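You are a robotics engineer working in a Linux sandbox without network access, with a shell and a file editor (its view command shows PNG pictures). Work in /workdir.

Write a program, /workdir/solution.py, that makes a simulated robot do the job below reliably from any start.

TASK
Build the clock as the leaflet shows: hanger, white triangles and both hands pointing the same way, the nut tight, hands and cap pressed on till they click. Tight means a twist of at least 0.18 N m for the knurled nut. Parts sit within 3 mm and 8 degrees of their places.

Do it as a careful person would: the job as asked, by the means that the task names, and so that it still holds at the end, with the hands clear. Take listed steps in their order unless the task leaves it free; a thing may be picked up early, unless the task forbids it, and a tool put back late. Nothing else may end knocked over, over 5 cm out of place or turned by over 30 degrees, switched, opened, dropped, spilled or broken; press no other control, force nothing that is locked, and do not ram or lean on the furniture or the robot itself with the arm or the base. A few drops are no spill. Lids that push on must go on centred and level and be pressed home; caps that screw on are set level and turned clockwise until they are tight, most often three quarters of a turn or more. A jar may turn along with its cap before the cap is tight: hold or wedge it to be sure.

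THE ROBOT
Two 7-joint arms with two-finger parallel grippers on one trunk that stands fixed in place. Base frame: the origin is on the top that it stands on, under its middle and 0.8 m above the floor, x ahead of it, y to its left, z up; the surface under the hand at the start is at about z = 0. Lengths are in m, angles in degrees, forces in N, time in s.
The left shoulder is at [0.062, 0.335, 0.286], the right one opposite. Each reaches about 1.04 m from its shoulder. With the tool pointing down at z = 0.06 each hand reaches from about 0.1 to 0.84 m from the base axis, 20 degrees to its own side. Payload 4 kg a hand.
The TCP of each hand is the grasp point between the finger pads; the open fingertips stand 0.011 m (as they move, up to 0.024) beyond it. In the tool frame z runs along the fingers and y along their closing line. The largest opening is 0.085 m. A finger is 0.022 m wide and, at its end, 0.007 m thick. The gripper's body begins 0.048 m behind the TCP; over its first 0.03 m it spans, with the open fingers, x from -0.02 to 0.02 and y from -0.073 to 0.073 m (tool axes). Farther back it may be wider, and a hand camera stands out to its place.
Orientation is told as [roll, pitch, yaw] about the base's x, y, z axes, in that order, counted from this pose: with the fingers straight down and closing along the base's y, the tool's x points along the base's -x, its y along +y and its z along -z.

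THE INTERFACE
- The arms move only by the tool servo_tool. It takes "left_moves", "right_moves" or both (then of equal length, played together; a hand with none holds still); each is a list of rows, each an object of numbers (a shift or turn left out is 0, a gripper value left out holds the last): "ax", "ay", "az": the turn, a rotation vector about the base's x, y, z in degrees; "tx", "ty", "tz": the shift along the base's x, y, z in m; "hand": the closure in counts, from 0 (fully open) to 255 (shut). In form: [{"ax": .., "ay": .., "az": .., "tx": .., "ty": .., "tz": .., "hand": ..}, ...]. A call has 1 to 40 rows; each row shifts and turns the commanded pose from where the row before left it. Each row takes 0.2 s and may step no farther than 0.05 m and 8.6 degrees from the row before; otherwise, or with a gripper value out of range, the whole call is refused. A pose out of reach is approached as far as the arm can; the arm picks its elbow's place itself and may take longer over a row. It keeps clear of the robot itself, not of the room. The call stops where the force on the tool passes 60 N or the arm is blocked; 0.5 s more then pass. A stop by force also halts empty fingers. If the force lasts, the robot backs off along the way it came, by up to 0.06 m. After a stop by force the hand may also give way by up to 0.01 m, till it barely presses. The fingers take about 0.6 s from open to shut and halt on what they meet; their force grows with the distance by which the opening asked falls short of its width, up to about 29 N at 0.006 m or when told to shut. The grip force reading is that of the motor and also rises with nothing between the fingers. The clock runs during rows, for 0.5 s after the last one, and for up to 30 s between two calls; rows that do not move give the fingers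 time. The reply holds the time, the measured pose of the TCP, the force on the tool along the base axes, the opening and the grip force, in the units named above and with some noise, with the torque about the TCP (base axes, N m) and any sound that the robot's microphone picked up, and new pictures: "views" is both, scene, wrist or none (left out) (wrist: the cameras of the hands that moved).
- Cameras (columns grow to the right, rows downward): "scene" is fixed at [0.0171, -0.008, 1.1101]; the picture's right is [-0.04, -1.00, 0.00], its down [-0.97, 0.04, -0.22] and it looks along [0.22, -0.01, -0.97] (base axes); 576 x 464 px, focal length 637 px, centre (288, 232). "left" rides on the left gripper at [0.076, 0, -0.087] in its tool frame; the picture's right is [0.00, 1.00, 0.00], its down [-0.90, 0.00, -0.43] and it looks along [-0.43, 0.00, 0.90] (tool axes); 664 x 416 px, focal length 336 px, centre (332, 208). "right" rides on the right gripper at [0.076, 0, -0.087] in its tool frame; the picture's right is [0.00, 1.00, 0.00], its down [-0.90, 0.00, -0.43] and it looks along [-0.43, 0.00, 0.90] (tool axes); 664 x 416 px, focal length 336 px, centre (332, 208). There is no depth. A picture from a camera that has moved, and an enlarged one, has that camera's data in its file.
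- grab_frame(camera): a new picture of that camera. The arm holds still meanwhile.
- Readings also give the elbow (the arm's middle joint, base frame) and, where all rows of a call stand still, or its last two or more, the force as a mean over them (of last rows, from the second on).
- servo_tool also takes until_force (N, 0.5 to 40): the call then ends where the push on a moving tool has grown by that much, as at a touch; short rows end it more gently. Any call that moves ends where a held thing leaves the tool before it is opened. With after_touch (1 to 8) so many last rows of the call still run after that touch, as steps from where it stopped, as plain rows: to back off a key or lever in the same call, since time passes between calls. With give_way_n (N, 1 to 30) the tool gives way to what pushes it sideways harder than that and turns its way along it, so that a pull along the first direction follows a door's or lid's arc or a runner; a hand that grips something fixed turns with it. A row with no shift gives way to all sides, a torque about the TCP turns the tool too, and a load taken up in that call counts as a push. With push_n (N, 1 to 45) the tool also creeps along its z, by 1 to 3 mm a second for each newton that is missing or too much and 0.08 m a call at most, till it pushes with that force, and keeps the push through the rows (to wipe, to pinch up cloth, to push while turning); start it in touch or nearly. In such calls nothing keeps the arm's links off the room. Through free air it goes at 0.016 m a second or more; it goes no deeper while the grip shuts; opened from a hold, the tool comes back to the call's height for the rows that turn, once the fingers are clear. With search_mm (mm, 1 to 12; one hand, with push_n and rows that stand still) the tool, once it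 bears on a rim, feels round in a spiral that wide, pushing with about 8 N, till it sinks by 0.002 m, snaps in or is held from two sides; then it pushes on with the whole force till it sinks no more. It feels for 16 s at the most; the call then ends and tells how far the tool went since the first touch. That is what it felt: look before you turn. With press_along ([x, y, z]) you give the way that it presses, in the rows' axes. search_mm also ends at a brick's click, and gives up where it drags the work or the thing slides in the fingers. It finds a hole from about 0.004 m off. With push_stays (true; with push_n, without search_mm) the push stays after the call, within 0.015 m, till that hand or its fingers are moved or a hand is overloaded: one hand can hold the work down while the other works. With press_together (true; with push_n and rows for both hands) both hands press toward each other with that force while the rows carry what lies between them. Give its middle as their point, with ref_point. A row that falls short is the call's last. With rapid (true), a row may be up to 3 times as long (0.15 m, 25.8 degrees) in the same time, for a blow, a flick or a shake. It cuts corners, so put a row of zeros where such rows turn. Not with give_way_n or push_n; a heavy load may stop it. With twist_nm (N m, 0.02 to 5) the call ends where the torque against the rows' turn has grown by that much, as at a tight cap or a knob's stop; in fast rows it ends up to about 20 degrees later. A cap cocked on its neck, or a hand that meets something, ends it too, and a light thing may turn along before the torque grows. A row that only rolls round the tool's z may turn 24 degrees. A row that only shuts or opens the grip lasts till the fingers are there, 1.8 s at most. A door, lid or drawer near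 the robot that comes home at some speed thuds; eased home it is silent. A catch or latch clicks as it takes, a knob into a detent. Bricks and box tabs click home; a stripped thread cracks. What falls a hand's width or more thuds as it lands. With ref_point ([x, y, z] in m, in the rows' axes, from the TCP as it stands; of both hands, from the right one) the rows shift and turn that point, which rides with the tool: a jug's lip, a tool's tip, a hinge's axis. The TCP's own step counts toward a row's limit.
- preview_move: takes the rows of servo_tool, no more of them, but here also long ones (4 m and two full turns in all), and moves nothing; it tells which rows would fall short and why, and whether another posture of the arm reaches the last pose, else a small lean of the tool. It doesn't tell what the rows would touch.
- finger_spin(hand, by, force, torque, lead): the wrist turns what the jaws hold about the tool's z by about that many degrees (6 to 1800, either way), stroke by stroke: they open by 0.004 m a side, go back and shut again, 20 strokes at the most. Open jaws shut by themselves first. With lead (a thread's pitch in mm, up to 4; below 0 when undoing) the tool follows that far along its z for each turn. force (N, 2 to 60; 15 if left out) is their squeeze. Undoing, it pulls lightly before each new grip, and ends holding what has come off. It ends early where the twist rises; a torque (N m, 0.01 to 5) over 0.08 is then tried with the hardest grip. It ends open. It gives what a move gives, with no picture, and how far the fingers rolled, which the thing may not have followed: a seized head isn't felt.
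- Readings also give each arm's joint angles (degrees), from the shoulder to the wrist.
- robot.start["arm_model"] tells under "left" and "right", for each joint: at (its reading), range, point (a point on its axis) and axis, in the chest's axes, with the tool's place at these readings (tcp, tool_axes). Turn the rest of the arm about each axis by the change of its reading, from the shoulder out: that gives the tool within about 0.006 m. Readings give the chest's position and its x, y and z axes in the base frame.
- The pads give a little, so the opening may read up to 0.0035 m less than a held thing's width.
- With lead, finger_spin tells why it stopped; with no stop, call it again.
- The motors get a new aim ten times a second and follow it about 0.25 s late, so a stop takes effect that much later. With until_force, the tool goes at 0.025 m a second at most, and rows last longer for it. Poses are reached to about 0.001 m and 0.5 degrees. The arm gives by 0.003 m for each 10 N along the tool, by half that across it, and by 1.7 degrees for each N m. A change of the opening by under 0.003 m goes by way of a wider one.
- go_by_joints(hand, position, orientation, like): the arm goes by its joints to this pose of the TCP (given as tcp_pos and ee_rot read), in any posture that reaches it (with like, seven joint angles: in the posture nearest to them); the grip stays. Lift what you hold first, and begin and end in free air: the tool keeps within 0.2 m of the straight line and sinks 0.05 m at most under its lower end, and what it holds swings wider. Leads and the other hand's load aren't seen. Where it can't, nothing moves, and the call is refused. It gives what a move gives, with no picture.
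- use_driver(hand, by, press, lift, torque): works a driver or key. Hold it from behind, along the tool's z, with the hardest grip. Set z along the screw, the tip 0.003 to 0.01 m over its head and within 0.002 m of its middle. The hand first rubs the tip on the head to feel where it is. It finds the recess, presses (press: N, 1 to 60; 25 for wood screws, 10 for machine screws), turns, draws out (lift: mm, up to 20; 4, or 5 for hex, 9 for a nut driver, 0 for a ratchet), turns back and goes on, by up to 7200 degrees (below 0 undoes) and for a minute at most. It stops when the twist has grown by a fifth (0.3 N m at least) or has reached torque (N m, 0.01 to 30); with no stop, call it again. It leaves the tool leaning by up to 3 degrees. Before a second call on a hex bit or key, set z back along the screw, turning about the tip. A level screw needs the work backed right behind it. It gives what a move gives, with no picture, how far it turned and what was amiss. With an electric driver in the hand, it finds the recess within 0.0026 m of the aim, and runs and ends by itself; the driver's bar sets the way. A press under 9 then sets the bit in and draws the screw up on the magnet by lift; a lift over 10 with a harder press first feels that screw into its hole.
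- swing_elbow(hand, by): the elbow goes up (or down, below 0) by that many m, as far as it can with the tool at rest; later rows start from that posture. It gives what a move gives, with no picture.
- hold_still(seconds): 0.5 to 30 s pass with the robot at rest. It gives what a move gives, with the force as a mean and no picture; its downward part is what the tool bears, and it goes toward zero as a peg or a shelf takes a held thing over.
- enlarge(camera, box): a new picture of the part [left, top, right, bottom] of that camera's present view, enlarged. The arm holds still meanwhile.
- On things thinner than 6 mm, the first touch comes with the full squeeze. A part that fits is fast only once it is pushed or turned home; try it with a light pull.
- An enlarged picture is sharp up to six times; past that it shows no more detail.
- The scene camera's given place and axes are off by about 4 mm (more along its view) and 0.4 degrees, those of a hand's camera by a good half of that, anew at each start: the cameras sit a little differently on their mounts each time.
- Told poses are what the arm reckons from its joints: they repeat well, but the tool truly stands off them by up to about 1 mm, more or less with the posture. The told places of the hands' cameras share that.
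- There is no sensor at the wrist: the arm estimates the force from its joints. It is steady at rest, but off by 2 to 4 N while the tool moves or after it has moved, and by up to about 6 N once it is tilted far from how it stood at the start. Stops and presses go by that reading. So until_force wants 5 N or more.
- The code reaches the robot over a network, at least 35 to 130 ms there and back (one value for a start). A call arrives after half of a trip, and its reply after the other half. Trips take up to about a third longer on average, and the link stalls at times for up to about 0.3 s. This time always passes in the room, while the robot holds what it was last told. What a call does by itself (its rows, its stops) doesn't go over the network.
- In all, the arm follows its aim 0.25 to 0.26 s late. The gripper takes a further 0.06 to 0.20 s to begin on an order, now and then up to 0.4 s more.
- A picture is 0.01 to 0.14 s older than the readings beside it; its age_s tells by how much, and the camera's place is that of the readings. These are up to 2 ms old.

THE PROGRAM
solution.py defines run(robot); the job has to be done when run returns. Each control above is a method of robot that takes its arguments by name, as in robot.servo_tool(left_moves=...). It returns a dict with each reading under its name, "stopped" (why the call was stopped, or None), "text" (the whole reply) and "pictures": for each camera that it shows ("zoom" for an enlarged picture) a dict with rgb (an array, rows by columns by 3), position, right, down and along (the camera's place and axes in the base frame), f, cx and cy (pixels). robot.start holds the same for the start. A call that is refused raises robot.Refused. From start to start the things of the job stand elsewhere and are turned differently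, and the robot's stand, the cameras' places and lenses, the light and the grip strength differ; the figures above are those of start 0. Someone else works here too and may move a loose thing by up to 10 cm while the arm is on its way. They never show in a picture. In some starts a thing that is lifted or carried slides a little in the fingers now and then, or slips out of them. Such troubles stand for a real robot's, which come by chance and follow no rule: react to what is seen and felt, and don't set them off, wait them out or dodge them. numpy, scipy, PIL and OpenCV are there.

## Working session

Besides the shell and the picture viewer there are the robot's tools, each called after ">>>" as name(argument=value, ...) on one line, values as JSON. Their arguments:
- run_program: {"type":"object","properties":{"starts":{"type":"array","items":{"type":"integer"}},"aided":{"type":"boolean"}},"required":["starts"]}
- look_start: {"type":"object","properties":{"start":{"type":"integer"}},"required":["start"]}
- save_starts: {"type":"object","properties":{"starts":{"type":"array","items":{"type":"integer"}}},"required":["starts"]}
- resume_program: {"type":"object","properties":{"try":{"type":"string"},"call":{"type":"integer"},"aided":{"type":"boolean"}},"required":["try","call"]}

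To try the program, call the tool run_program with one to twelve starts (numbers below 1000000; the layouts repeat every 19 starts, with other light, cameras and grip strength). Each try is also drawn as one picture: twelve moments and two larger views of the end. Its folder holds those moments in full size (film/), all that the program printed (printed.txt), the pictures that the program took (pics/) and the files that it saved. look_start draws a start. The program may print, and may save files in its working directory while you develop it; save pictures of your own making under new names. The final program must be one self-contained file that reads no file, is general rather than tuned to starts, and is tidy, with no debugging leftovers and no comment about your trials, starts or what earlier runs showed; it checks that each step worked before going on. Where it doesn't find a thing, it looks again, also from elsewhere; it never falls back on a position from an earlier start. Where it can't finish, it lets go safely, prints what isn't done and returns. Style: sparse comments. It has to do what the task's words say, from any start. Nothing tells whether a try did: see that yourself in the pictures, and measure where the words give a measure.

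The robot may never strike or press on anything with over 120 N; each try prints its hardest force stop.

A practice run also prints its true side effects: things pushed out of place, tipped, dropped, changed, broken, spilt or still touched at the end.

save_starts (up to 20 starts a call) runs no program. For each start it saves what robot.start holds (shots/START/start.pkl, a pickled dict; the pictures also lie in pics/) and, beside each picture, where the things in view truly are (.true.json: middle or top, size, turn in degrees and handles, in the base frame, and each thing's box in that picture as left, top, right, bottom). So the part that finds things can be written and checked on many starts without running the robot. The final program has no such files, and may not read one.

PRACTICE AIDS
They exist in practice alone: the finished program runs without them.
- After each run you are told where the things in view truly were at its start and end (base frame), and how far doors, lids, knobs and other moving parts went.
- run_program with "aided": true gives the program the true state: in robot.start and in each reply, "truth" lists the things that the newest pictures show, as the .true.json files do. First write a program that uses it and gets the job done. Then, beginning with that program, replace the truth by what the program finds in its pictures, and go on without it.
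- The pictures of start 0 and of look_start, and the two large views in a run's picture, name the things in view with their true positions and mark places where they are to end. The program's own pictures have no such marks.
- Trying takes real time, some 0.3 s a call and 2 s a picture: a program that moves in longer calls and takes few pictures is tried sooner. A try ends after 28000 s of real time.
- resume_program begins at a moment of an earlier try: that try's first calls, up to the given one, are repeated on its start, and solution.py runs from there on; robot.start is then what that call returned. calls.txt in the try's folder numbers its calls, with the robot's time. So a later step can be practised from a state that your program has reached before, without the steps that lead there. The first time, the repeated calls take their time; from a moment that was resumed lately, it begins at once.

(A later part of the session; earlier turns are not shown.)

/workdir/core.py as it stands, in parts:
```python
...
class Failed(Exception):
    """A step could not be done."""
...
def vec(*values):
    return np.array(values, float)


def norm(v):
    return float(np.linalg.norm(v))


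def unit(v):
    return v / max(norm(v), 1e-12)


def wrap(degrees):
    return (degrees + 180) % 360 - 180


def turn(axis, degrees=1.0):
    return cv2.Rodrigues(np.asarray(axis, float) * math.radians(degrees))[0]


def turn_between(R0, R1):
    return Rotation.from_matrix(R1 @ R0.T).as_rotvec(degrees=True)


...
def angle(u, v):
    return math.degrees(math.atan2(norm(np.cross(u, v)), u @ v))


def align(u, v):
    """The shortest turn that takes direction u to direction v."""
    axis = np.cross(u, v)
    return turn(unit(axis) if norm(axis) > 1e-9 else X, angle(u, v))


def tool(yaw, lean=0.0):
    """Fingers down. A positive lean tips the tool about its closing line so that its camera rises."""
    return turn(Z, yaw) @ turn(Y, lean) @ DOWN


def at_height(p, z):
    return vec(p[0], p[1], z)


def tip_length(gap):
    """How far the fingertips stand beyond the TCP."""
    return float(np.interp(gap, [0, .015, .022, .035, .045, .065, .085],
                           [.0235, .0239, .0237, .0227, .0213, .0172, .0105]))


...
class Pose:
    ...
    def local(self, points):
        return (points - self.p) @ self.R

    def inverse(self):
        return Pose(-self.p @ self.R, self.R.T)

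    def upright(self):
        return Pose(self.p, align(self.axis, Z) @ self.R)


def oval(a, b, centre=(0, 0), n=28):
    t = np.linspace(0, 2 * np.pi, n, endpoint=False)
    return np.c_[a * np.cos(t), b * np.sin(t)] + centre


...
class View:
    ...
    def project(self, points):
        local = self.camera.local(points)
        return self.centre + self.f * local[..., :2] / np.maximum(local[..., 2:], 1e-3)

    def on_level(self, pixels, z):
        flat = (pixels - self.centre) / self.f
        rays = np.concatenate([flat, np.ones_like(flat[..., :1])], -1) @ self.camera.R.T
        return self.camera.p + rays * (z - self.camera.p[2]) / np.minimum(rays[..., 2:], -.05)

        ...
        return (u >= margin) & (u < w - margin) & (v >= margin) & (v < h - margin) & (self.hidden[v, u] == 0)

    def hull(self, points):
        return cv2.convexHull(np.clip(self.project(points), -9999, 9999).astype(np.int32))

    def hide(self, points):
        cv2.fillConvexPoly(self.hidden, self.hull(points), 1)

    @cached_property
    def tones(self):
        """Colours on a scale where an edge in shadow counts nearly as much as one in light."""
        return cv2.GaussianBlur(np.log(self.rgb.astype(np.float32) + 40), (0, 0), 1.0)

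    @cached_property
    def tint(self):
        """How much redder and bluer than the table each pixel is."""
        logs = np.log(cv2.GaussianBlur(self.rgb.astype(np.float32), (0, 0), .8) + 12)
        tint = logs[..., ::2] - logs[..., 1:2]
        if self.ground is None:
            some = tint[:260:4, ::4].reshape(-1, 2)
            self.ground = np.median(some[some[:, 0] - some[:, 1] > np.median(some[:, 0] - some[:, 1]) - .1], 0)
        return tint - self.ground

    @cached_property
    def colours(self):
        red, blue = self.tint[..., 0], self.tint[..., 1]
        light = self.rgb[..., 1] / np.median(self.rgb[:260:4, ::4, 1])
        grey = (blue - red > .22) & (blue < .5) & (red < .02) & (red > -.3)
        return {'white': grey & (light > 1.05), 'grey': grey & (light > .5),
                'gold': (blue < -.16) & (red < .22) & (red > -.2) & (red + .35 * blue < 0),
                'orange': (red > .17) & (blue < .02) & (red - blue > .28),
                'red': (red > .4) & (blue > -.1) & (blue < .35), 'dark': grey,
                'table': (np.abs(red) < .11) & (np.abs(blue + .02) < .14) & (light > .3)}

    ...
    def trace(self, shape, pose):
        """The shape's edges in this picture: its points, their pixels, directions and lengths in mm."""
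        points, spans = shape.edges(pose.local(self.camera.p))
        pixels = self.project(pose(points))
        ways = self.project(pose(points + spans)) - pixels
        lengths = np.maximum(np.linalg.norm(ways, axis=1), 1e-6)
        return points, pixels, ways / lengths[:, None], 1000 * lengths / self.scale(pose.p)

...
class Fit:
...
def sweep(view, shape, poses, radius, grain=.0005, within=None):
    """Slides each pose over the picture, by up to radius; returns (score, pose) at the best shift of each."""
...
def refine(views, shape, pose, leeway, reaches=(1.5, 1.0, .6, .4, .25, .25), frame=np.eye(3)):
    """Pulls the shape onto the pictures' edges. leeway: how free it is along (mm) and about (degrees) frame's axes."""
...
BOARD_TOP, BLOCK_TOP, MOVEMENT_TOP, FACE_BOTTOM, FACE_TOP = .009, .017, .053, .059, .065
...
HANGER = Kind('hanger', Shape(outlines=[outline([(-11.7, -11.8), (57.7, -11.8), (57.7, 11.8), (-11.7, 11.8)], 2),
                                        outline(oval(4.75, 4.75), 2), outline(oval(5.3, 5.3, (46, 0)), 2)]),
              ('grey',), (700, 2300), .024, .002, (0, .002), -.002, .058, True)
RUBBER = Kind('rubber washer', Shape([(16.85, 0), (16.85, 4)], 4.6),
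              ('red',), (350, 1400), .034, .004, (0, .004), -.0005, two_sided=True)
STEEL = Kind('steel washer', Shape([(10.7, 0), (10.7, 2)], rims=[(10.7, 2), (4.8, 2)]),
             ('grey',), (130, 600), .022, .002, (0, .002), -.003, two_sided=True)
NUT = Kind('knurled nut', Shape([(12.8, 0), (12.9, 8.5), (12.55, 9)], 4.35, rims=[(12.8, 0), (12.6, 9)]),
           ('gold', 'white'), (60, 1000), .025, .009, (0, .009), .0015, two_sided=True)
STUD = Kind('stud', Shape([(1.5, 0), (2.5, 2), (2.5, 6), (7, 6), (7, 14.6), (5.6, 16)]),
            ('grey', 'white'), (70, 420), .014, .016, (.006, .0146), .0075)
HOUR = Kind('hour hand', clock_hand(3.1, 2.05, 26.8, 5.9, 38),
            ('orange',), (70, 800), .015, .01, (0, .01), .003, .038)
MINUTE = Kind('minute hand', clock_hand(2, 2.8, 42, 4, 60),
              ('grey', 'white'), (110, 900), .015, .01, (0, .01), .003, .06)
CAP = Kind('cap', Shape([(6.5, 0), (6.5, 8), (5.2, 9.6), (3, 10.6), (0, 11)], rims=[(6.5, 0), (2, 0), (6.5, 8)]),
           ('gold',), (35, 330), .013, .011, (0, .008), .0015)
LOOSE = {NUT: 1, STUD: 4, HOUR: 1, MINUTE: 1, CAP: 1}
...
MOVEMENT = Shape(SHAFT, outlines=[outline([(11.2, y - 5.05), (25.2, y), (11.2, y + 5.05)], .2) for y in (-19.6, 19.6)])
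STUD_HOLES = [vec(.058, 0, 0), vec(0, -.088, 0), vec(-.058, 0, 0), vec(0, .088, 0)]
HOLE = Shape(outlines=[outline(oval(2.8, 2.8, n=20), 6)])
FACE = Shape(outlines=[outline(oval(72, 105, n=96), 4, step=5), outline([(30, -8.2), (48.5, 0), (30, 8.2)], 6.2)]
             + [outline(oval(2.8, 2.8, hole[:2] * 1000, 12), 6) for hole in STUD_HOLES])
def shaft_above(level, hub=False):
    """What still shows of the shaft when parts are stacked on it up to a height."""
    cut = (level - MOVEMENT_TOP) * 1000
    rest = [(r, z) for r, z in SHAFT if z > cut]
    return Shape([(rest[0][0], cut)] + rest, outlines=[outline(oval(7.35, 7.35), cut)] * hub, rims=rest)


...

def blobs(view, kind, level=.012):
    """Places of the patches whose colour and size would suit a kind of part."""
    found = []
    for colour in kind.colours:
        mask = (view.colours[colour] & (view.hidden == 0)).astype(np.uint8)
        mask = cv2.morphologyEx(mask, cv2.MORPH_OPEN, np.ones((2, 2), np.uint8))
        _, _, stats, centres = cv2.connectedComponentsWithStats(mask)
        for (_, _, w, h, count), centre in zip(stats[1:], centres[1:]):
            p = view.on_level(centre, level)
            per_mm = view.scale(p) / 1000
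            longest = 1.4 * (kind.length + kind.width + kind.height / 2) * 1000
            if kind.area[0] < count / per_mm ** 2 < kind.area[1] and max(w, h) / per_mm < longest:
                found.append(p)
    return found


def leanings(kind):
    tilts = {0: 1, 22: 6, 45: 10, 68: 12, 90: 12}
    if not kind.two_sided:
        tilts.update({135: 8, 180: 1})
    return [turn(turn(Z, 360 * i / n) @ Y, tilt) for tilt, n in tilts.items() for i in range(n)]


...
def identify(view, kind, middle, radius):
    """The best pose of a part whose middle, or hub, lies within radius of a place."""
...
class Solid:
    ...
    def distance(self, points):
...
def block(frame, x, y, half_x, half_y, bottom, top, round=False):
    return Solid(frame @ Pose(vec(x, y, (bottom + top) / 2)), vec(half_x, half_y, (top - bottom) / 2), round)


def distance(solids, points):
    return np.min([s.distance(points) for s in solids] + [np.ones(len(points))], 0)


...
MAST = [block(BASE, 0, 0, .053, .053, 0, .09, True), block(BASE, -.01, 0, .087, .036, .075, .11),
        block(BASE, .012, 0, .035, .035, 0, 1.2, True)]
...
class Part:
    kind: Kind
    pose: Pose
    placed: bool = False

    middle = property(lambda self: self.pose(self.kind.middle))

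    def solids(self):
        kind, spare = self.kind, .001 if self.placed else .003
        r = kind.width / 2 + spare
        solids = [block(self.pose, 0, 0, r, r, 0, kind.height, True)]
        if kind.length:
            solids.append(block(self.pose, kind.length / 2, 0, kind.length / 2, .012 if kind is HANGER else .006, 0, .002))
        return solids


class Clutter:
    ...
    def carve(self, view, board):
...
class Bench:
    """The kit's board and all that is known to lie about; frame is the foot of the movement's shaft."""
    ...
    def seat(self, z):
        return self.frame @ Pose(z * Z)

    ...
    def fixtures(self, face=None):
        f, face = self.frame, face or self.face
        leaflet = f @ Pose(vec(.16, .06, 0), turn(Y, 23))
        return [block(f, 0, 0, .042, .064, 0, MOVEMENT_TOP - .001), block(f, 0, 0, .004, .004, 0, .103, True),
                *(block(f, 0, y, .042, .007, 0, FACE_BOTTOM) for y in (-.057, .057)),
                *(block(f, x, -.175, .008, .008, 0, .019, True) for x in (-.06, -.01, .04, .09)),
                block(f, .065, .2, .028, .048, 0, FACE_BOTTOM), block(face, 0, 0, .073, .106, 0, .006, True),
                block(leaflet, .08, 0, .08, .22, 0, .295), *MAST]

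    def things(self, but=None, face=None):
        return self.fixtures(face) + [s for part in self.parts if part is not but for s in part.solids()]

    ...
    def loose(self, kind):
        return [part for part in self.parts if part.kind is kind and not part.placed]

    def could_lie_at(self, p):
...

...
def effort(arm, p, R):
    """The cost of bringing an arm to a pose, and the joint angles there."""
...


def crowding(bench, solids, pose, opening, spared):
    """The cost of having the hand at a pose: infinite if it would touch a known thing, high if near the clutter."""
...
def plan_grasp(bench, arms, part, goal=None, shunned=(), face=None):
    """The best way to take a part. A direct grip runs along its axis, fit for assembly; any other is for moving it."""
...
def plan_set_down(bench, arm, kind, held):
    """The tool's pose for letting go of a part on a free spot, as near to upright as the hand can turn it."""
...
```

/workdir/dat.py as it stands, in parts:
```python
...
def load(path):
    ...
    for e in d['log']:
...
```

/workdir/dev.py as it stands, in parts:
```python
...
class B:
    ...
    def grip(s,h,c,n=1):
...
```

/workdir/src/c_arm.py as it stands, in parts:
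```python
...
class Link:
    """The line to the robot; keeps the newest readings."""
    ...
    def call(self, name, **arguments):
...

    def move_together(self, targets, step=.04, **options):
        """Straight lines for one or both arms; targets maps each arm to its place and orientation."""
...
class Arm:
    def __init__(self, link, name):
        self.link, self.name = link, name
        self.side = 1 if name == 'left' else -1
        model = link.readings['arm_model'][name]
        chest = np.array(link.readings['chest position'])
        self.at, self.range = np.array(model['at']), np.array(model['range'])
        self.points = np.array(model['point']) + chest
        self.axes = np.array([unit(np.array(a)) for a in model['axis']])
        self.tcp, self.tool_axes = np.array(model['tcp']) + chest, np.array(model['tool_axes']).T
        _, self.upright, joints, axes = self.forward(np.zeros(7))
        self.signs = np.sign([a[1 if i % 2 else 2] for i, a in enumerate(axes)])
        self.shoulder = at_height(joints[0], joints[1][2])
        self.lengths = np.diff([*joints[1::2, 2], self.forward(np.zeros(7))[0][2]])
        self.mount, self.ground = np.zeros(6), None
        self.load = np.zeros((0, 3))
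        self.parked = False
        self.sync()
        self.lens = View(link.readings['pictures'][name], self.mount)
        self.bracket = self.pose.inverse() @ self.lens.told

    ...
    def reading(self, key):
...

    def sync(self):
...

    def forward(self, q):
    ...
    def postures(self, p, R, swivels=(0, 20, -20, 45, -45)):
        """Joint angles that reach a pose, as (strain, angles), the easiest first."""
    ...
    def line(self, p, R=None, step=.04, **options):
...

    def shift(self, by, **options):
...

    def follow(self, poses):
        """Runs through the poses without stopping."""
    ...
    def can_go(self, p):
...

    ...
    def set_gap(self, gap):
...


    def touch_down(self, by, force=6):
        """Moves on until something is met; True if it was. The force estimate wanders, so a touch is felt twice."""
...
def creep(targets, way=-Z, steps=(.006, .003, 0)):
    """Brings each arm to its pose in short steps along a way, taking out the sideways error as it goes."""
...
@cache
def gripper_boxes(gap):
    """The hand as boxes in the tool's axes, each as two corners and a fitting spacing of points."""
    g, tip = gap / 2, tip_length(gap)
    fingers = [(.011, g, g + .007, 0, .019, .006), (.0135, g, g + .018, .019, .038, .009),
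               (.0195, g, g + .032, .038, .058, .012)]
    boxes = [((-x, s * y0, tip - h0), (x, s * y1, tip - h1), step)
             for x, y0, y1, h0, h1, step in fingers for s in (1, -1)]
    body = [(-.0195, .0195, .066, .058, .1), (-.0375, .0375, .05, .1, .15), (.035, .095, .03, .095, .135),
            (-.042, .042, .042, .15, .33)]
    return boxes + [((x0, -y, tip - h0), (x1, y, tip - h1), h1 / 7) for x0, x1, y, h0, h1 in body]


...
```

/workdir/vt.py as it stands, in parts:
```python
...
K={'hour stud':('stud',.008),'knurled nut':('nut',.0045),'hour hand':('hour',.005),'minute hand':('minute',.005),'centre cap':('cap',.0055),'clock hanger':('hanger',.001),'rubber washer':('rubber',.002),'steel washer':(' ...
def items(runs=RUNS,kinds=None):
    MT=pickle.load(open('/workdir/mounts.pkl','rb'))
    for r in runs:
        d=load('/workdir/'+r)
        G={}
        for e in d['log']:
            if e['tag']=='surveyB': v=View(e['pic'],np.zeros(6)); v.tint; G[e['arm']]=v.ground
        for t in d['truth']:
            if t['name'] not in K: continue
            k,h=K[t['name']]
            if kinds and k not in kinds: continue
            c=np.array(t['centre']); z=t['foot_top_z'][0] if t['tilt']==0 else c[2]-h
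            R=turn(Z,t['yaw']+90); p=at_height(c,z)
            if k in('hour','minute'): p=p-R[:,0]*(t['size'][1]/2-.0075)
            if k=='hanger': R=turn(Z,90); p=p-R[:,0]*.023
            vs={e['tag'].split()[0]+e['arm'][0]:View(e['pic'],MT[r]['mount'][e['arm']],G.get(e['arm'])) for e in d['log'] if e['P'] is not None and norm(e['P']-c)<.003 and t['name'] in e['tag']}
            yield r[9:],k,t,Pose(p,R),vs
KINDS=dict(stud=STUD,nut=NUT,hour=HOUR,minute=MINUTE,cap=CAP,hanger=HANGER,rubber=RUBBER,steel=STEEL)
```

```bash
cd /workdir; python - <<'E'
s=open('src/c_arm.py').read()
a=s.index('@cache\ndef gripper_boxes')
s=s[:a]+'''def taper(x0, x1, inner, outer0, outer1, near, far, step):
    """Points on a box that widens in y from near to far, which count back from the fingertips."""
    ticks = [np.linspace(0, 1, math.ceil(size / step) + 1) for size in (x1 - x0, outer1 - inner, far - near)]
    grid = np.stack(np.meshgrid(*ticks), -1).reshape(-1, 3)
    u, v, w = grid[(grid % 1 == 0).any(1)].T
    return np.c_[x0 + u * (x1 - x0), inner + v * (outer0 + w * (outer1 - outer0) - inner), -near - w * (far - near)]


@cache
def finger_links(gap):
    g = gap / 2
    links = [taper(-.011, .011, g, g + .007, g + .007, 0, .019, .006),
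             taper(-.0135, .0135, g, g + .007, g + .02, .019, .038, .009),
             taper(-.0195, .0195, g, g + .02, g + .032, .038, .058, .012)]
    return [link * (1, side, 1) + tip_length(gap) * Z for link in links for side in (1, -1)]


@cache
def gripper(gap):
    """Points on the hand, its camera and its wrist in the tool's axes, and the room that each should have."""
    body = [taper(x0, x1, -y, y, y, near, far, far / 7) + tip_length(gap) * Z for x0, x1, y, near, far in (
        (-.0195, .0195, .066, .066, .1), (-.0375, .0375, .05, .1, .15), (.035, .095, .03, .095, .135),
        (-.042, .042, .042, .15, .33))]
    points = np.concatenate(finger_links(gap) + body)
    return points, np.minimum(.0007 + .05 * (tip_length(gap) - points[:, 2]), .012)

'''
open('src/c_arm.py','w').write(s)
s=open('src/d_bench.py').read()
s=s.replace("block(face, 0, 0, .073, .106, 0, .006, True)","block(face, 0, 0, .072, .105, 0, .006, True)")
s=s.replace("        return [block(f, 0, 0, .042, .064, 0, MOVEMENT_TOP - .001), block(f, 0, 0, .004, .004, 0, .103, True),\n",
"        return [block(f, 0, 0, .042, .064, 0, MOVEMENT_TOP), block(f, 0, 0, .004, .004, 0, .103, True),\n                *(block(f, .0235, y, .0045, .0015, 0, .057) for y in (-.014, .014)),\n")
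s=s.replace("    placed: bool = False\n","    support: float = 1.0\n    placed: bool = False\n")
s=s.replace("        return found\n\n    def loose","        return found + [part.pose.p[2] + part.kind.height for part in self.parts\n                        if part.placed and distance(part.solids(), at_height(p, part.middle[2])[None])[0] < .004]\n\n    def loose")
open('src/d_bench.py','w').write(s)
s=open('src/b_kit.py').read()
a=s.index('def blobs'); b=s.index('def leanings')
s=s[:a]+'''def blobs(view, colours, area, extent, level):
    """Places of the patches of a colour whose area (mm2) and extent (m) lie within bounds."""
    found = []
    for colour in colours:
        mask = (view.colours[colour] & (view.hidden == 0)).astype(np.uint8)
        mask = cv2.morphologyEx(mask, cv2.MORPH_OPEN, np.ones((2, 2), np.uint8))
        _, _, stats, centres = cv2.connectedComponentsWithStats(mask)
        for (_, _, w, h, count), centre in zip(stats[1:], centres[1:]):
            p = view.on_level(centre, level)
            scale = view.scale(p)
            if area[0] < count * (1000 / scale) ** 2 < area[1] and extent[0] < max(w, h) / scale < extent[1]:
                found.append(p)
    return found


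'''+s[b:]
open('src/b_kit.py','w').write(s)
E
cat > src/e_hands.py <<'E'

# ---------------------------------------------------------------- moving about, looking and handling

class Slipped(Exception):
    """The part is no longer between the fingers."""


class Hands:
    def __init__(self, robot):
        self.link = Link(robot)
        self.arms = [Arm(self.link, name) for name in ('left', 'right')]
        self.bench = None
        self.shunned = []

    def other(self, arm):
        return self.arms[arm is self.arms[0]]

    # moving

    def is_clear(self, arm, pose, solids):
        points = pose(np.r_[gripper(round(arm.gap, 2))[0][::3], arm.load])
        if self.bench is None:
            return points[:, 2].min() > .29
        return (points[:, 2].min() > .088 and distance(solids, points).min() > .014
                and self.bench.clutter.distance(points).min() > .02)

    def route(self, arm, goal, q):
        """The way the joints would take by turning evenly, raised or pushed out where something stands in it."""
        start, solids = Pose(arm.aim, arm.aim_R), self.bench.things() if self.bench else []
        n = max(2, math.ceil(np.abs(q - arm.q).max() / 7), math.ceil(norm(goal.p - start.p) / .025))
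        shares = np.linspace(0, 1, n + 1)
        path = [Pose(*arm.forward(arm.q + t * (q - arm.q))[:2]) for t in shares]
        misses = [np.r_[want.p - got.p, turn_between(got.R, want.R)] for want, got in ((start, path[0]), (goal, path[-1]))]
        fixes = [(1 - t) * misses[0] + t * misses[1] for t in shares]
        path = [Pose(pose.p + fix[:3], turn(fix[3:]) @ pose.R) for pose, fix in zip(path, fixes)]
        detours = [way * k * .015 for way in (Z, X) for k in range(17)]
        lifts = np.array([next((d for d in detours if self.is_clear(arm, Pose(pose.p + d, pose.R), solids)), 0 * Z)
                          for pose in path])
        lifts = ndimage.uniform_filter1d(ndimage.maximum_filter1d(lifts, 5, 0), 3, 0)
        return [Pose(pose.p + lift, pose.R) for pose, lift in zip(path, lifts)] + [goal]

    def travel(self, arm, p, R):
        q = effort(arm, p, R)[1]
        if q is None:
            return False
        if arm.follow(self.route(arm, Pose(p, R), q)):
            return True
        self.check_grip(arm)
        arm.line(at_height(arm.p, max(arm.p[2], .24)))
        above = at_height(p, max(p[2], .24))
        q = effort(arm, above, R)[1]
        arrived = q is not None and arm.swing(above, R, q) and arm.line(p)
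        self.check_grip(arm)
        return arrived

    def perch(self, arm, p, yaws, lean=0):
        """Brings the hand to a place, turned whichever of the given ways is easiest."""
        turns = sorted((tool(yaw, lean) for yaw in yaws), key=lambda R: effort(arm, p, R)[0])
        return any(self.travel(arm, p, R) for R in turns[:3])

    def park(self, arm):
        if not arm.parked:
            arm.parked = self.perch(arm, vec(.19, .55 * arm.side, .34), arm.side * vec(150, 90, 30))

    def use(self, arm):
        self.park(self.other(arm))
        return arm

    def nearest_arm(self, p):
        return max(self.arms, key=lambda arm: arm.side * p[1] - .08 * arm.parked)

    def check_grip(self, arm):
        if len(arm.load) and arm.gap < arm.least_gap:
            raise Slipped

    # looking

    def look(self, arm, at=None, span=.06, under_face=False):
        view = arm.look(at, span)
        if arm.ground is None and at is None:
            arm.ground = view.table_tint
        for link in finger_links(round(arm.gap, 3)):
            view.hide(arm.pose(link))
        if under_face:
            view.hide(self.bench.face(np.concatenate([np.c_[oval(.073, .106), np.full(28, z)] for z in (0, .006)])))
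        return view

    def recognise(self, view, kind, middle, radius):
        """Finds a part in an enlarged picture; one that lies flat is put at the height of what it lies on."""
        fit = identify(view, kind, middle, radius)
        pose = fit.pose
        if kind.two_sided and pose.tilt > 90:
            pose = pose @ Pose(kind.height * Z, turn(X, 180))
        if not kind.length:
            pose = Pose(pose.p, align(Z, pose.axis))
        if fit.support < .4 or 10 < pose.tilt < (180 if kind.length else 170):
            centre = pose(kind.middle)
            if 'far': pass
            return Fit(pose, fit.support * (centre[2] > -.008), fit.gain)
        R = pose.upright().R if pose.tilt < 90 else turn(X, 180)
        centre = pose(kind.middle)
        levels = self.bench.levels(centre) + self.bench.levels(pose(kind.length / 2 * X))
        level = min(levels, key=lambda z: abs(z + kind.height / 2 - centre[2]))
        centre = view.on_level(view.project(centre), level + kind.height / 2)
        flat = refine([view], kind.shape, Pose(centre - R @ kind.middle, R), (3, 3, .1, 0, 0, 5 * bool(kind.length)))
        near = abs(centre[2] - pose(kind.middle)[2]) < .025 * norm(centre - view.camera.p) + .002
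        return flat if near or flat.support > .85 * fit.support else Fit(pose, .85 * fit.support, fit.gain)

    def scan(self, arm, kinds, on_face=False):
        """Takes a wide picture, and an enlarged one of each patch in it that might be an unknown part."""
        bench, close_ups = self.bench, []
        view = self.look(arm, under_face=not on_face)
        for kind in sorted(kinds, key=lambda k: -k.size):
            extent = .4 * kind.length, 1.4 * (kind.length + kind.width + kind.height / 2)
            for p in blobs(view, kind.colours, kind.area, extent, .07 if on_face else .012):
                known = [s for part in bench.parts for s in part.solids()
                         if part.kind.size >= kind.size or part.kind not in LOOSE or part.placed]
                if not bench.could_lie_at(p) or distance(known + MAST, p[None])[0] < .005:
                    continue
                if on_face and norm((p - bench.frame.p)[:2]) > .11:
                    continue
                close = next((c for at, c in close_ups if norm(at - p) < .01), None)
                if close is None:
                    close = self.look(arm, p, .085, not on_face)
                    close_ups.append((p, close))
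                fit = self.recognise(close, kind, p, .008 + .55 * kind.length)
                print(f'   scan {kind.name} {p.round(3)} s{fit.support:.2f} g{fit.gain:.0f} t{fit.pose.tilt:.0f}')  #dbg
                if fit.support > .6 and fit.gain > 12:
                    self.note(Part(kind, fit.pose, fit.support))
        return view

    def note(self, part):
        """Enters a part in the list, in the stead of any loose one that was thought to be there."""
        self.bench.parts = [p for p in self.bench.parts
                            if p is not part and (p.placed or norm(p.middle - part.middle) > .008)] + [part]

    def missing(self, kind):
        return sum(part.kind is kind for part in self.bench.parts) < LOOSE.get(kind, 1)

    def search(self, kind, around):
        """Looks for a part that is not where it was, first close by and then all over the bench."""
        near = at_height(np.clip(around, (.2, -.4, 0), (self.bench.frame.p[0] + .1, .4, 1)), .27)
        stands = [(near, yaw, False) for yaw in (0, 180)] + [(at_height(self.bench.frame.p, .25), 180, True)]
        stands += [(vec(x, y, .32), yaw, False) for y in sorted((-.3, -.1, .1, .3), key=lambda y: abs(y - around[1]))
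                   for x, yaw in ((.19, 0), (.39, 180))]
        stands += [(self.bench.face(vec(x, y, .1)), yaw, False)
                   for x, y, yaw in ((-.1, 0, 0), (0, -.13, 90), (0, .13, -90), (.07, 0, 180))]
        for p, yaw, on_face in stands:
            arm = self.use(self.nearest_arm(p))
            arm.set_gap(.085)
            if self.perch(arm, p, (yaw, yaw + 25, yaw - 25), 8 * (yaw == 0)):
                self.scan(arm, [kind], on_face)
            if not self.missing(kind):
                return True
        return False

    def spot(self, arm, part):
        """A fresh look at a part from close by; False if it isn't there."""
        kind = part.kind
        view = self.look(arm, part.pose(kind.middle + kind.length / 3 * X), .045 + .8 * kind.length,
                         part.middle[2] < self.bench.face.p[2])
        fit = self.recognise(view, kind, part.middle, .016)
        print(f'   spot {kind.name} {fit.pose.p.round(4)} s{fit.support:.2f} t{fit.pose.tilt:.0f}')  #dbg
        DEBUG('spot', view, kind.shape, fit)  #dbg
        if fit.support > .5:
            part.pose, part.support = fit.pose, fit.support
            self.note(part)
        return fit.support > .5

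    def in_hand(self, arm, kind, held):
        """Where the part now sits in the tool's axes."""
        self.check_grip(arm)
        tool_pose = arm.pose
        view = arm.look(tool_pose(held(kind.middle + kind.length / 3 * X)), .04 + .7 * kind.length)
        pivot = Pose(held(kind.middle))
        swings = [turn(Y, a) @ turn(held.axis, b) for a in (0, -10, 10, -22, 22, -36, 36)
                  for b in ((0, -4, 4, -9, 9) if kind.length else (0,))]
        poses = [tool_pose @ Pose(pivot.p, R) @ pivot.inverse() @ held for R in swings]
        starts = sweep(view, kind.shape, poses[:1], .006) + sweep(view, kind.shape, poses[1:], .008)[:2]
        spin = 8 * bool(kind.length)
        steady = refine([view], kind.shape, starts[0][1], (4, .5, 1, 0, 0, spin), frame=tool_pose.R)
        free = max((refine([view], kind.shape, pose, (4, .5, 3, .5, 10, spin), frame=tool_pose.R) for _, pose in starts),
                   key=lambda fit: fit.gain)
        turned = angle(free.pose.axis, steady.pose.axis) > 3 and free.support > steady.support + .04
        fit = free if turned else steady
        a, b = tool_pose.inverse() @ steady.pose, tool_pose.inverse() @ free.pose  #dbg
        print(f'   hand {kind.name} was {(held.p*1e3).round(1)} steady {(a.p*1e3).round(1)} s{steady.support:.2f} free {(b.p*1e3).round(1)} s{free.support:.2f} turn {angle(a.axis, b.axis):.1f} gap {arm.gap}')  #dbg
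        DEBUG('hand', view, kind.shape, fit)  #dbg
        held = tool_pose.inverse() @ fit.pose if fit.support > .45 else held
        arm.load = held(kind.points)
        return held

    # handling

    def pick(self, part, goal=None):
        """Takes a part up. Returns the grasp and the part's pose in the tool, or None if it must be tried anew."""
        kind, grasp = part.kind, None
        for _ in range(4):
            before, grasp = grasp, plan_grasp(self.bench, self.arms, part, goal, self.shunned)
            if grasp is None:
                return self.make_room(part)
            arm = self.use(grasp.arm)
            print(f'  grasp {kind.name} {arm.name} cost {grasp.cost:.1f} direct {grasp.direct} slant {angle(-grasp.pose.axis, Z):.0f} yaw {grasp.pose.yaw:.0f} open {grasp.opening} p {grasp.pose.p.round(4)}')  #dbg
            if before and before.arm is arm and norm(turn_between(before.pose.R, grasp.pose.R)) < 25:
                break
            arm.set_gap(grasp.opening)
            if not self.travel(arm, grasp.hover, grasp.pose.R):
                return self.shun(part, grasp)
            if not self.spot(arm, part):
                return self.miss(part, grasp)
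        else:
            return None
        if grasp.opening != before.opening:
            arm.set_gap(grasp.opening)
        if not (arm.line(grasp.hover, grasp.pose.R) and arm.can_go(grasp.pose.p) and arm.line(grasp.back(.035))):
            arm.line(grasp.hover)
            return self.shun(part, grasp)
        planned = part.pose
        if not self.spot(arm, part) or norm(part.pose.p - planned.p) > .005 or angle(part.pose.axis, planned.axis) > 12:
            arm.line(grasp.hover)
            return None
        grasp.pose = part.pose @ planned.inverse() @ grasp.pose
        arm.line(grasp.back(.012), grasp.pose.R)
        way = grasp.pose.axis
        thin = kind.height < .005 and (arm.pose(tip_length(kind.width) * Z) + .012 * way - part.pose.p)[2] > kind.tips + .002
        if arm.touch_down(way * (.015 if thin else .012), 7):
            if (grasp.pose.p - arm.p) @ way > .003:
                arm.line(grasp.hover)
                return self.shun(part, grasp)
            arm.shift(-way * .0015)
        arm.set_gap(kind.width - (.004 if kind is STEEL else .007))
        held = arm.pose.inverse() @ part.pose
        axis = unit(held.axis * (1, 0, 1))
        R = align(held.axis, axis) @ held.R
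        held = Pose(held(kind.middle) * (1, 0, 1) - R @ kind.middle, R)
        arm.load, arm.least_gap = held(kind.points), kind.width - (.0025 if kind is STEEL else .005)
        print(f'   gripped gap {arm.gap} force {arm.reading("grasp_force")} at {(arm.p - grasp.pose.p).round(4)}')  #dbg
        if not arm.least_gap < arm.gap < kind.width + .003:
            self.let_go(arm, grasp.opening, grasp.hover)
            return None
        self.bench.parts.remove(part)
        arm.line(grasp.back(.012), step=.006) and arm.line(grasp.hover, step=.03)
        return grasp, self.in_hand(arm, kind, held)

    def shun(self, part, grasp):
        print('  shun')  #dbg
        self.shunned.append((part.middle, grasp.pose.R))

    def miss(self, part, grasp):
        self.shun(part, grasp)
        self.bench.parts.remove(part)
        self.search(part.kind, part.middle)

    def make_room(self, part):
        """No grip is free: moves the nearest loose neighbour away, or lets the shunned grips be tried again."""
        near = [p for p in self.bench.parts if p is not part and not p.placed and p.kind in LOOSE
                and distance(p.solids(), part.middle[None])[0] < .05
                and plan_grasp(self.bench, self.arms, p, shunned=self.shunned)]
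        if near:
            self.move_aside(min(near, key=lambda p: distance(p.solids(), part.middle[None])[0]))
        elif self.shunned:
            self.shunned = []
        else:
            raise Failed(f'the {part.kind.name} lies where no hand can take it')

    def let_go(self, arm, gap, back_to):
        arm.load = arm.load[:0]
        arm.set_gap(gap)
        arm.line(arm.aim + .012 * unit(back_to - arm.aim), step=.006)
        arm.line(back_to)

    def set_down(self, arm, kind, held):
        pose = plan_set_down(self.bench, arm, kind, held)
        if pose is None or not self.travel(arm, pose.p + .1 * Z, pose.R):
            raise Failed(f'no free place for the {kind.name}')
        held_now = self.in_hand(arm, kind, held)
        sag = (pose(held(kind.points)) - pose(held_now(kind.points)))[:, 2].max()
        arm.line(pose.p + (.006 + max(sag, 0)) * Z, step=.03)
        self.check_grip(arm)
        if arm.touch_down(-(.009 + max(sag, 0)) * Z, 5):
            arm.shift(.0013 * Z)
        self.note(Part(kind, arm.pose @ held_now))
        print(f'  set down {kind.name} {(arm.pose @ held_now).p.round(4)} tilt {(arm.pose @ held_now).tilt:.0f} short {(arm.p - pose.p)[2]:.4f}')  #dbg
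        self.let_go(arm, kind.width + .012, arm.aim - .04 * pose.axis + .07 * Z)

    def recover(self, kind):
        """After a slip: looks for the part from where it fell."""
        arm = next(arm for arm in self.arms if len(arm.load))
        print(f'the {kind.name} slipped out of the {arm.name} hand')
        arm.load, fell = arm.load[:0], arm.p
        arm.sync()
        arm.line(at_height(arm.p, max(arm.p[2], .15)))
        self.search(kind, fell)

    def move_aside(self, part):
        try:
            if taken := self.pick(part):
                self.set_down(taken[0].arm, part.kind, taken[1])
        except Slipped:
            self.recover(part.kind)

    def fetch(self, kind, goal):
        """Gets a part into a hand, gripped along its axis; one that lies badly is first set down better."""
        for _ in range(12):
            if not self.bench.loose(kind) and not self.search(kind, goal.p):
                raise Failed(f'the {kind.name} is nowhere to be seen')
            part = min(self.bench.loose(kind), key=lambda p: norm(p.middle - goal.p) + (p.support < .7))
            if taken := self.pick(part, goal):
                grasp, held = taken
                if grasp.direct:
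                    return grasp.arm, held
                self.set_down(grasp.arm, kind, held)
        raise Failed(f'the {kind.name} could not be picked up')

E
sed -i "/if 'far': pass/d" src/e_hands.py
cat > src/f_job.py <<'E'

# ---------------------------------------------------------------- the job

BUSH_TOP, HOUR_SHAFT_TOP, SHAFT_TOP = .0773, .089, .103
NUDGES = [(0, 0), (1, 0), (-1, 0), (0, 1), (0, -1), (1.8, 0), (-1.8, 0), (1, 1.3), (-1, -1.3), (-1, 1.3), (1, -1.3)]


class Builder(Hands):
    def __init__(self, robot):
        super().__init__(robot)
        self.shaft = {}
        self.target = MOVEMENT

    def steps(self):
        return [('finding the parts', self.survey),
                ('hanger', lambda: self.stack(HANGER, MOVEMENT_TOP, BUSH_TOP)),
                ('rubber washer', lambda: self.stack(RUBBER, .055, BUSH_TOP)),
                ('clearing round the movement', self.clear_the_way),
                ('face', self.fit_face),
                ('steel washer', lambda: self.stack(STEEL, FACE_TOP, BUSH_TOP)),
                ('knurled nut', lambda: self.stack(NUT, .074, BUSH_TOP)),
                ('tightening the nut', self.tighten),
                *((f'stud {i + 1}', lambda hole=hole: self.plug(hole)) for i, hole in enumerate(STUD_HOLES)),
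                ('hour hand', lambda: self.stack(HOUR, .0775, HOUR_SHAFT_TOP)),
                ('minute hand', lambda: self.stack(MINUTE, .089, SHAFT_TOP)),
                ('cap', lambda: self.stack(CAP, .099, SHAFT_TOP))]

    # getting to know the bench

    def survey(self):
        self.link.move_together({arm: (at_height(arm.p, max(arm.p[2], .36)), arm.R) for arm in self.arms})
        for arm in self.arms:
            self.use(arm)
            self.calibrate(arm, self.bench.frame if self.bench else self.find_movement(arm))
            self.bench = self.bench or Bench(self.shaft[arm])
            for x, yaw, lean in ((.17, 0, 8), (.39, 180, 0)):
                if self.perch(arm, vec(x, .19 * arm.side, .335), [yaw], lean):
                    self.bench.clutter.carve(self.scan(arm, LOOSE), self.bench.board)
        for part in self.bench.parts: print('  part', part.kind.name, part.pose.p.round(4), round(part.pose.tilt), round(part.support, 2))  #dbg

    def find_movement(self, arm):
        for x, y, yaw in ((.37, 0, 180), (.37, .15, 180), (.37, -.12, 180), (.27, .1, 0), (.3, -.1, 0)):
            if not self.perch(arm, vec(x, y, .335), [yaw]):
                continue
            view = self.look(arm)
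            for p in sorted(blobs(view, ['dark'], (1200, 5500), (.04, .1), MOVEMENT_TOP), key=lambda p: abs(p[1])):
                close = self.look(arm, p, .11)
                spins = [Pose(p, turn(Z, a)) for a in range(0, 360, 6)]
                fit = refine([close], MOVEMENT, sweep(close, MOVEMENT, spins, .02, .001)[0][1], (9, 9, 9, .3, .3, 5))
                print(f'   movement {p.round(3)} {fit.pose.p.round(3)} s{fit.support:.2f}')  #dbg
                if fit.support > .55 and fit.gain > 25:
                    return Pose(at_height(fit.pose.p, 0), fit.pose.upright().R)
        raise Failed('the movement is nowhere to be seen')

    def calibrate(self, arm, frame):
        """Learns how the camera sits on the hand, from views of the movement from opposite sides and from above."""
        top = frame @ Pose(MOVEMENT_TOP * Z)
        views, poses = [], []
        for turned in (0, 25, -25):
            for back, yaw in ((.07, 180), (0, 180), (0, 0)):
                R = frame.R @ tool(yaw + turned)
                p = top.p + .105 * Z - back * R[:, 0]
                if self.travel_low(arm, p, R):
                    view = self.look(arm, top(vec(.008, 0, .012)), .078)
                    fit = refine([view], MOVEMENT, sweep(view, MOVEMENT, [top], .014)[0][1], (12, 12, 12, .3, .3, 5))
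                    if fit.support > .5:
                        views.append(view)
                        poses.append(fit.pose)
            if len(views) >= 3:
                arm.mount, top = calibrate(views, MOVEMENT, poses)
                self.shaft[arm] = Pose(at_height(top.p, 0), top.R)
                print('  mount', (arm.mount * [1e3, 1e3, 1e3, 1, 1, 1]).round(2), top.p.round(4), round(top.yaw, 2))  #dbg
                return
        raise Failed(f'the {arm.name} camera cannot make out the movement')

    def travel_low(self, arm, p, R):
        """As travel, but over the movement also before the bench is known."""
        known, self.bench = self.bench, self.bench or Bench(Pose(at_height(p, 0)))
        try:
            return self.travel(arm, p, R)
        finally:
            self.bench = known

    def clear_the_way(self):
        """Moves the loose parts that the face would put out of reach."""
        bench, home = self.bench, self.bench.seat(FACE_BOTTOM)
        for _ in range(12):
            covered = [part for part in bench.parts if not part.placed and part.kind in LOOSE
                       and norm((part.middle - home.p)[:2]) < .17 and not self.stays_in_reach(part, home)]
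            if not covered:
                return
            self.move_aside(covered[0])

    def stays_in_reach(self, part, face):
        grasp = plan_grasp(self.bench, self.arms, part, self.bench.seat(SHAFT_TOP), face=face)
        under = block(face, 0, 0, .072, .105, -1, 1, True).distance(part.middle[None])[0] < .008
        return grasp is not None and not under and (grasp.direct or part.pose.tilt > 50) and grasp.cost < 6

    # putting parts in their places

    def stack(self, kind, seat, entry):
        """Puts a part over the shaft; seat is the height it comes to rest at, entry that of the tight spot."""
        R = turn(Z, 0)

        def sight(arm):
            top = self.shaft[arm] @ Pose(MOVEMENT_TOP * Z)
            view = self.look(arm, top.p + (.025 if self.target is MOVEMENT else .04) * Z,
                             .075 if self.target is MOVEMENT else .04)
            start = sweep(view, self.target, [top], .008, .0003)[0][1]
            fit = refine([view], self.target, start, (3, 3, .1, 0, 0, 2 * (self.target is MOVEMENT)), (.6, .4, .25, .2))
            print(f'   shaft {((fit.pose.p - top.p) * 1e3).round(2)} yaw {fit.pose.yaw:.2f} s{fit.support:.2f}')  #dbg
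            DEBUG('shaft', view, self.target, fit)  #dbg
            if fit.support > .45:
                self.move_shaft(arm, fit.pose)
            return self.shaft[arm] @ Pose(seat * Z)

        self.install(kind, self.bench.seat(seat), entry, sight)
        if kind in (HOUR, MINUTE):
            self.target = shaft_above(seat + kind.height, hub=True)

    def move_shaft(self, arm, top):
        """The movement has play in its cradle and the board can slide, so the newest sight of the shaft holds."""
        change = Pose(at_height(top.p, 0), top.R) @ self.shaft[arm].inverse()
        self.shaft = {a: change @ pose for a, pose in self.shaft.items()}
        self.bench.frame = Pose(change(self.bench.frame.p), self.bench.frame.R)

    def plug(self, hole):
        def sight(arm):
            guess = self.bench.face @ Pose(hole)
            view = self.look(arm, guess.p + .006 * Z, .05)
            near = refine([view], FACE, sweep(view, FACE, [self.bench.face], .004)[0][1], (2, 2, .1, 0, 0, .3))
            guess = near.pose @ Pose(hole) if near.support > .5 else guess
            fit = refine([view], HOLE, sweep(view, HOLE, [guess], .0012, .0002)[0][1], (1, 1, .1, 0, 0, 0), (.4, .3, .2))
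            print(f'   hole {((guess.p - self.bench.face(hole)) * 1e3).round(2)} s{near.support:.2f} {((fit.pose.p - guess.p) * 1e3).round(2)} s{fit.support:.2f}')  #dbg
            DEBUG('hole', view, HOLE, fit)  #dbg
            return fit.pose if fit.support > .6 else guess

        self.install(STUD, self.bench.face @ Pose(hole), FACE_TOP, sight)

    def install(self, kind, goal, entry, sight):
        for _ in range(5):
            try:
                arm, held = self.fetch(kind, goal)
                spin = self.best_spin(arm, kind, held, goal)
                place = goal @ spin @ held.inverse()
                above = place.p + (SHAFT_TOP + .014 - goal.p[2]) * Z
                aside = place.R @ vec(-.05, .03 * bool(kind.length), 0)
                if not any(self.travel(arm, above + share * aside, place.R) for share in (1, .5)):
                    self.set_down(arm, kind, held)
                    continue
                goal = sight(arm)
                if self.insert(arm, kind, held, goal @ spin, entry) and self.confirm(arm, kind, goal):
                    return
            except Slipped:
                self.recover(kind)
        raise Failed(f'the {kind.name} would not go into its place')

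    def best_spin(self, arm, kind, held, goal):
        """How a round part is best turned about its axis for putting it in."""
        solids, options = self.bench.things(), []
        for spin in range(0, 360, 360 if kind.length else 15):
            spin = Pose(0 * Z, turn(Z, spin))
            place = goal @ spin @ held.inverse()
            cost = sum(effort(arm, place.p + d, place.R)[0] for d in (0 * Z, .05 * Z - .05 * place.R[:, 0]))
            cost += min(5, crowding(self.bench, solids, Pose(place.p + .005 * Z, place.R), kind.width + .008, goal.p))
            if kind is NUT:
                cost += abs(wrap(place.yaw - self.first_stroke(arm))) / 20
            options.append((cost, spin))
        return min(options, key=lambda o: o[0])[1]

    def insert(self, arm, kind, held, goal, entry):
        """Lowers the held part to its seat and lets go; if it catches, tries again a little to one side."""
        clear = (SHAFT_TOP if entry > FACE_TOP else FACE_TOP) + .008
        for nudge in NUDGES:
            held = self.in_hand(arm, kind, held)
            place = goal @ held.inverse()
            tips = held.local(vec(0, 0, tip_length(kind.width)))
            if angle(-place.axis, Z) > 12 or not kind.tips - .003 < tips[2] < kind.grip[1] + .001 or abs(tips[0]) > .012:
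                arm.line(at_height(arm.aim, place.p[2] + SHAFT_TOP + .014 - goal.p[2]))
                self.set_down(arm, kind, held)
                return False
            p = place.p + place.R @ vec(*nudge, 0) / 1000
            rise = max(0, goal.p[2] + tips[2] - .0002 < goal.p[2] and kind.tips < 0) * -tips[2]
            if nudge == NUDGES[0]:
                arm.line(at_height(p, arm.aim[2]), place.R)
                if clear > entry + .009:
                    arm.line(p + (clear - goal.p[2]) * Z)
            creep({arm: Pose(p + (entry + .0015 - goal.p[2]) * Z, place.R)})
            self.check_grip(arm)
            heard = len(self.link.sounds)
            arm.touch_down((goal.p[2] - entry - .0055) * Z)
            short = arm.p[2] - p[2] - rise
            print(f'   insert {nudge} short {short * 1e3:.1f} rise {rise * 1e3:.1f} off {((arm.p - p)[:2] * 1e3).round(2)} F {arm.force} {self.link.sounds[heard:]}')  #dbg
            self.check_grip(arm)
            if short < .002:
                if kind in (HOUR, MINUTE, CAP) and not self.link.sounds[heard:]:
                    arm.touch_down(-.004 * Z, 6)
                    print(f'   press short {(arm.p[2] - p[2]) * 1e3:.1f} F {arm.force} {self.link.sounds[heard:]}')  #dbg
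                arm.shift(.0012 * Z)
                if kind is NUT:
                    self.spin_nut(arm, 360)
                self.let_go(arm, kind.width + .009, at_height(arm.aim, .15))
                return True
            arm.line(at_height(arm.aim, p[2] + entry + .009 - goal.p[2]))
        arm.line(at_height(arm.aim, place.p[2] + SHAFT_TOP + .014 - goal.p[2]))
        self.set_down(arm, kind, held)
        return False

    def confirm(self, arm, kind, goal):
        """Looks whether the part lies level and fully down in its place."""
        view = self.look(arm, goal(kind.middle + kind.length / 3 * X), .05 + .7 * kind.length)
        heights = [Pose(goal.p + z * Z, goal.R @ turn(Z, a)) for z in np.arange(-.002, .0081, .001)
                   for a in (range(-9, 10, 3) if kind.length else [0])]
        starts = sweep(view, kind.shape, heights, 0, .0004)[:3]
        fit = max((refine([view], kind.shape, pose, (.4, .4, 2, .3, .3, 4 * bool(kind.length))) for _, pose in starts),
                  key=lambda f: f.gain)
        off, askew = goal.local(fit.pose.p), wrap(fit.pose.yaw - goal.yaw)
        print(f'  confirm {kind.name} off {(off * 1e3).round(1)} yaw {askew:.1f} tilt {fit.pose.tilt:.1f} s{fit.support:.2f}')  #dbg
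        DEBUG('confirm', view, kind.shape, fit)  #dbg
        if fit.support > .4 and norm(off) < .0028 and abs(askew) < 6:
            self.note(Part(kind, fit.pose, placed=True))
            return True
        fit = self.recognise(view, kind, goal(kind.middle) + .005 * Z, .025)
        if fit.support > .55:
            self.note(Part(kind, fit.pose, fit.support))
        return False

    # the face

    def see_face(self, arm):
        """Finds the face from above, first near where it was and then farther off."""
        bench = self.bench
        for height, span, radius, spins in ((.24, .19, .015, range(-18, 19, 3)), (.36, .5, .13, range(0, 360, 6))):
            if not self.perch(arm, at_height(bench.face.p, height), bench.frame.yaw + vec(0, 180, 25, 155)):
                continue
            view = self.look(arm, bench.face.p, span)
            levels = [bench.face.p[2]] if radius < .1 else (FACE_BOTTOM, BOARD_TOP)
            fits = []
            for z in levels:
                poses = [Pose(at_height(bench.face.p, z), turn(Z, bench.face.yaw + a)) for a in spins]
                fits += [refine([view], FACE, pose, (5, 5, .2, .1, .1, 4), (3, 2, 1.5, 1, .6, .5))
                         for _, pose in sweep(view, FACE, poses, radius, .001 + radius / 80)[:3]]
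            fit = max(fits, key=lambda f: f.gain)
            print(f'  face {fit.pose.p.round(4)} yaw {fit.pose.yaw:.2f} s{fit.support:.2f}')  #dbg
            DEBUG('face', view, FACE, fit)  #dbg
            if fit.support > .6:
                bench.face = fit.pose.upright()
                return bench.face
        raise Failed('the face is nowhere to be seen')

    def clasp_pose(self, arm, face, out=0.0):
        """The half-open fingers as a V round one end of the face."""
        low = max(face.p[2] - .007, BOARD_TOP + .001) + tip_length(.04)
        return Pose(at_height(face(vec(0, arm.side * (.112 + out), 0)), low), face.R @ tool(-90 * arm.side))

    def move_face(self, face, by, squeeze, **options):
        """Moves both hands with the face between them."""
        return self.link.move_together({arm: (by(arm.aim), by.R @ arm.aim_R) for arm in self.arms}, .025, **options)[0]

    def face_end(self, arm, face):
        """Where the stud hole at this hand's end of the face is, or None if the face isn't there."""
        hole = vec(0, .088 * arm.side, 0)
        view = self.look(arm, face(hole + .006 * Z), .07)
        fit = refine([view], FACE, sweep(view, FACE, [face], .007)[0][1], (3, 3, .3, 0, 0, .3))
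        print(f'   end {arm.name} {((fit.pose(hole) - face(hole)) * 1e3).round(2)} s{fit.support:.2f}')  #dbg
        DEBUG('end', view, FACE, fit)  #dbg
        return fit.pose(hole) if fit.support > .45 else None

    def fit_face(self):
        bench = self.bench
        for _ in range(4):
            face = self.see_face(self.use(self.arms[0]))
            home = bench.seat(FACE_BOTTOM)
            if norm(face.p - home.p) < .003 and abs(wrap(face.yaw - home.yaw)) < 15:
                self.target = shaft_above(.075)
                return
            if self.clasp(face):
                self.carry_face(face)
        raise Failed('the face would not go onto the shaft')

    def clasp(self, face):
        for arm in self.arms:
            arm.set_gap(.04)
            wide = self.clasp_pose(arm, face, .009)
            if not self.travel(arm, at_height(wide.p, .14), wide.R):
                raise Failed('the face lies where the two hands cannot clasp it')
        ends = {arm: self.face_end(arm, face) for arm in self.arms}
        if any(end is None for end in ends.values()):
            return False
        own = {arm: Pose(face.p + (ends[arm] - face(vec(0, .088 * arm.side, 0))) * (1, 1, 0), face.R) for arm in ends}
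        creep({arm: self.clasp_pose(arm, own[arm], .009) for arm in own}, steps=(.022, 0))
        before = {arm: arm.force for arm in own}
        for squeeze in (.003, .004, .005, .006):
            poses = {arm: self.clasp_pose(arm, own[arm], -squeeze) for arm in own}
            self.link.move_together({arm: (pose.p, pose.R) for arm, pose in poses.items()}, .003)
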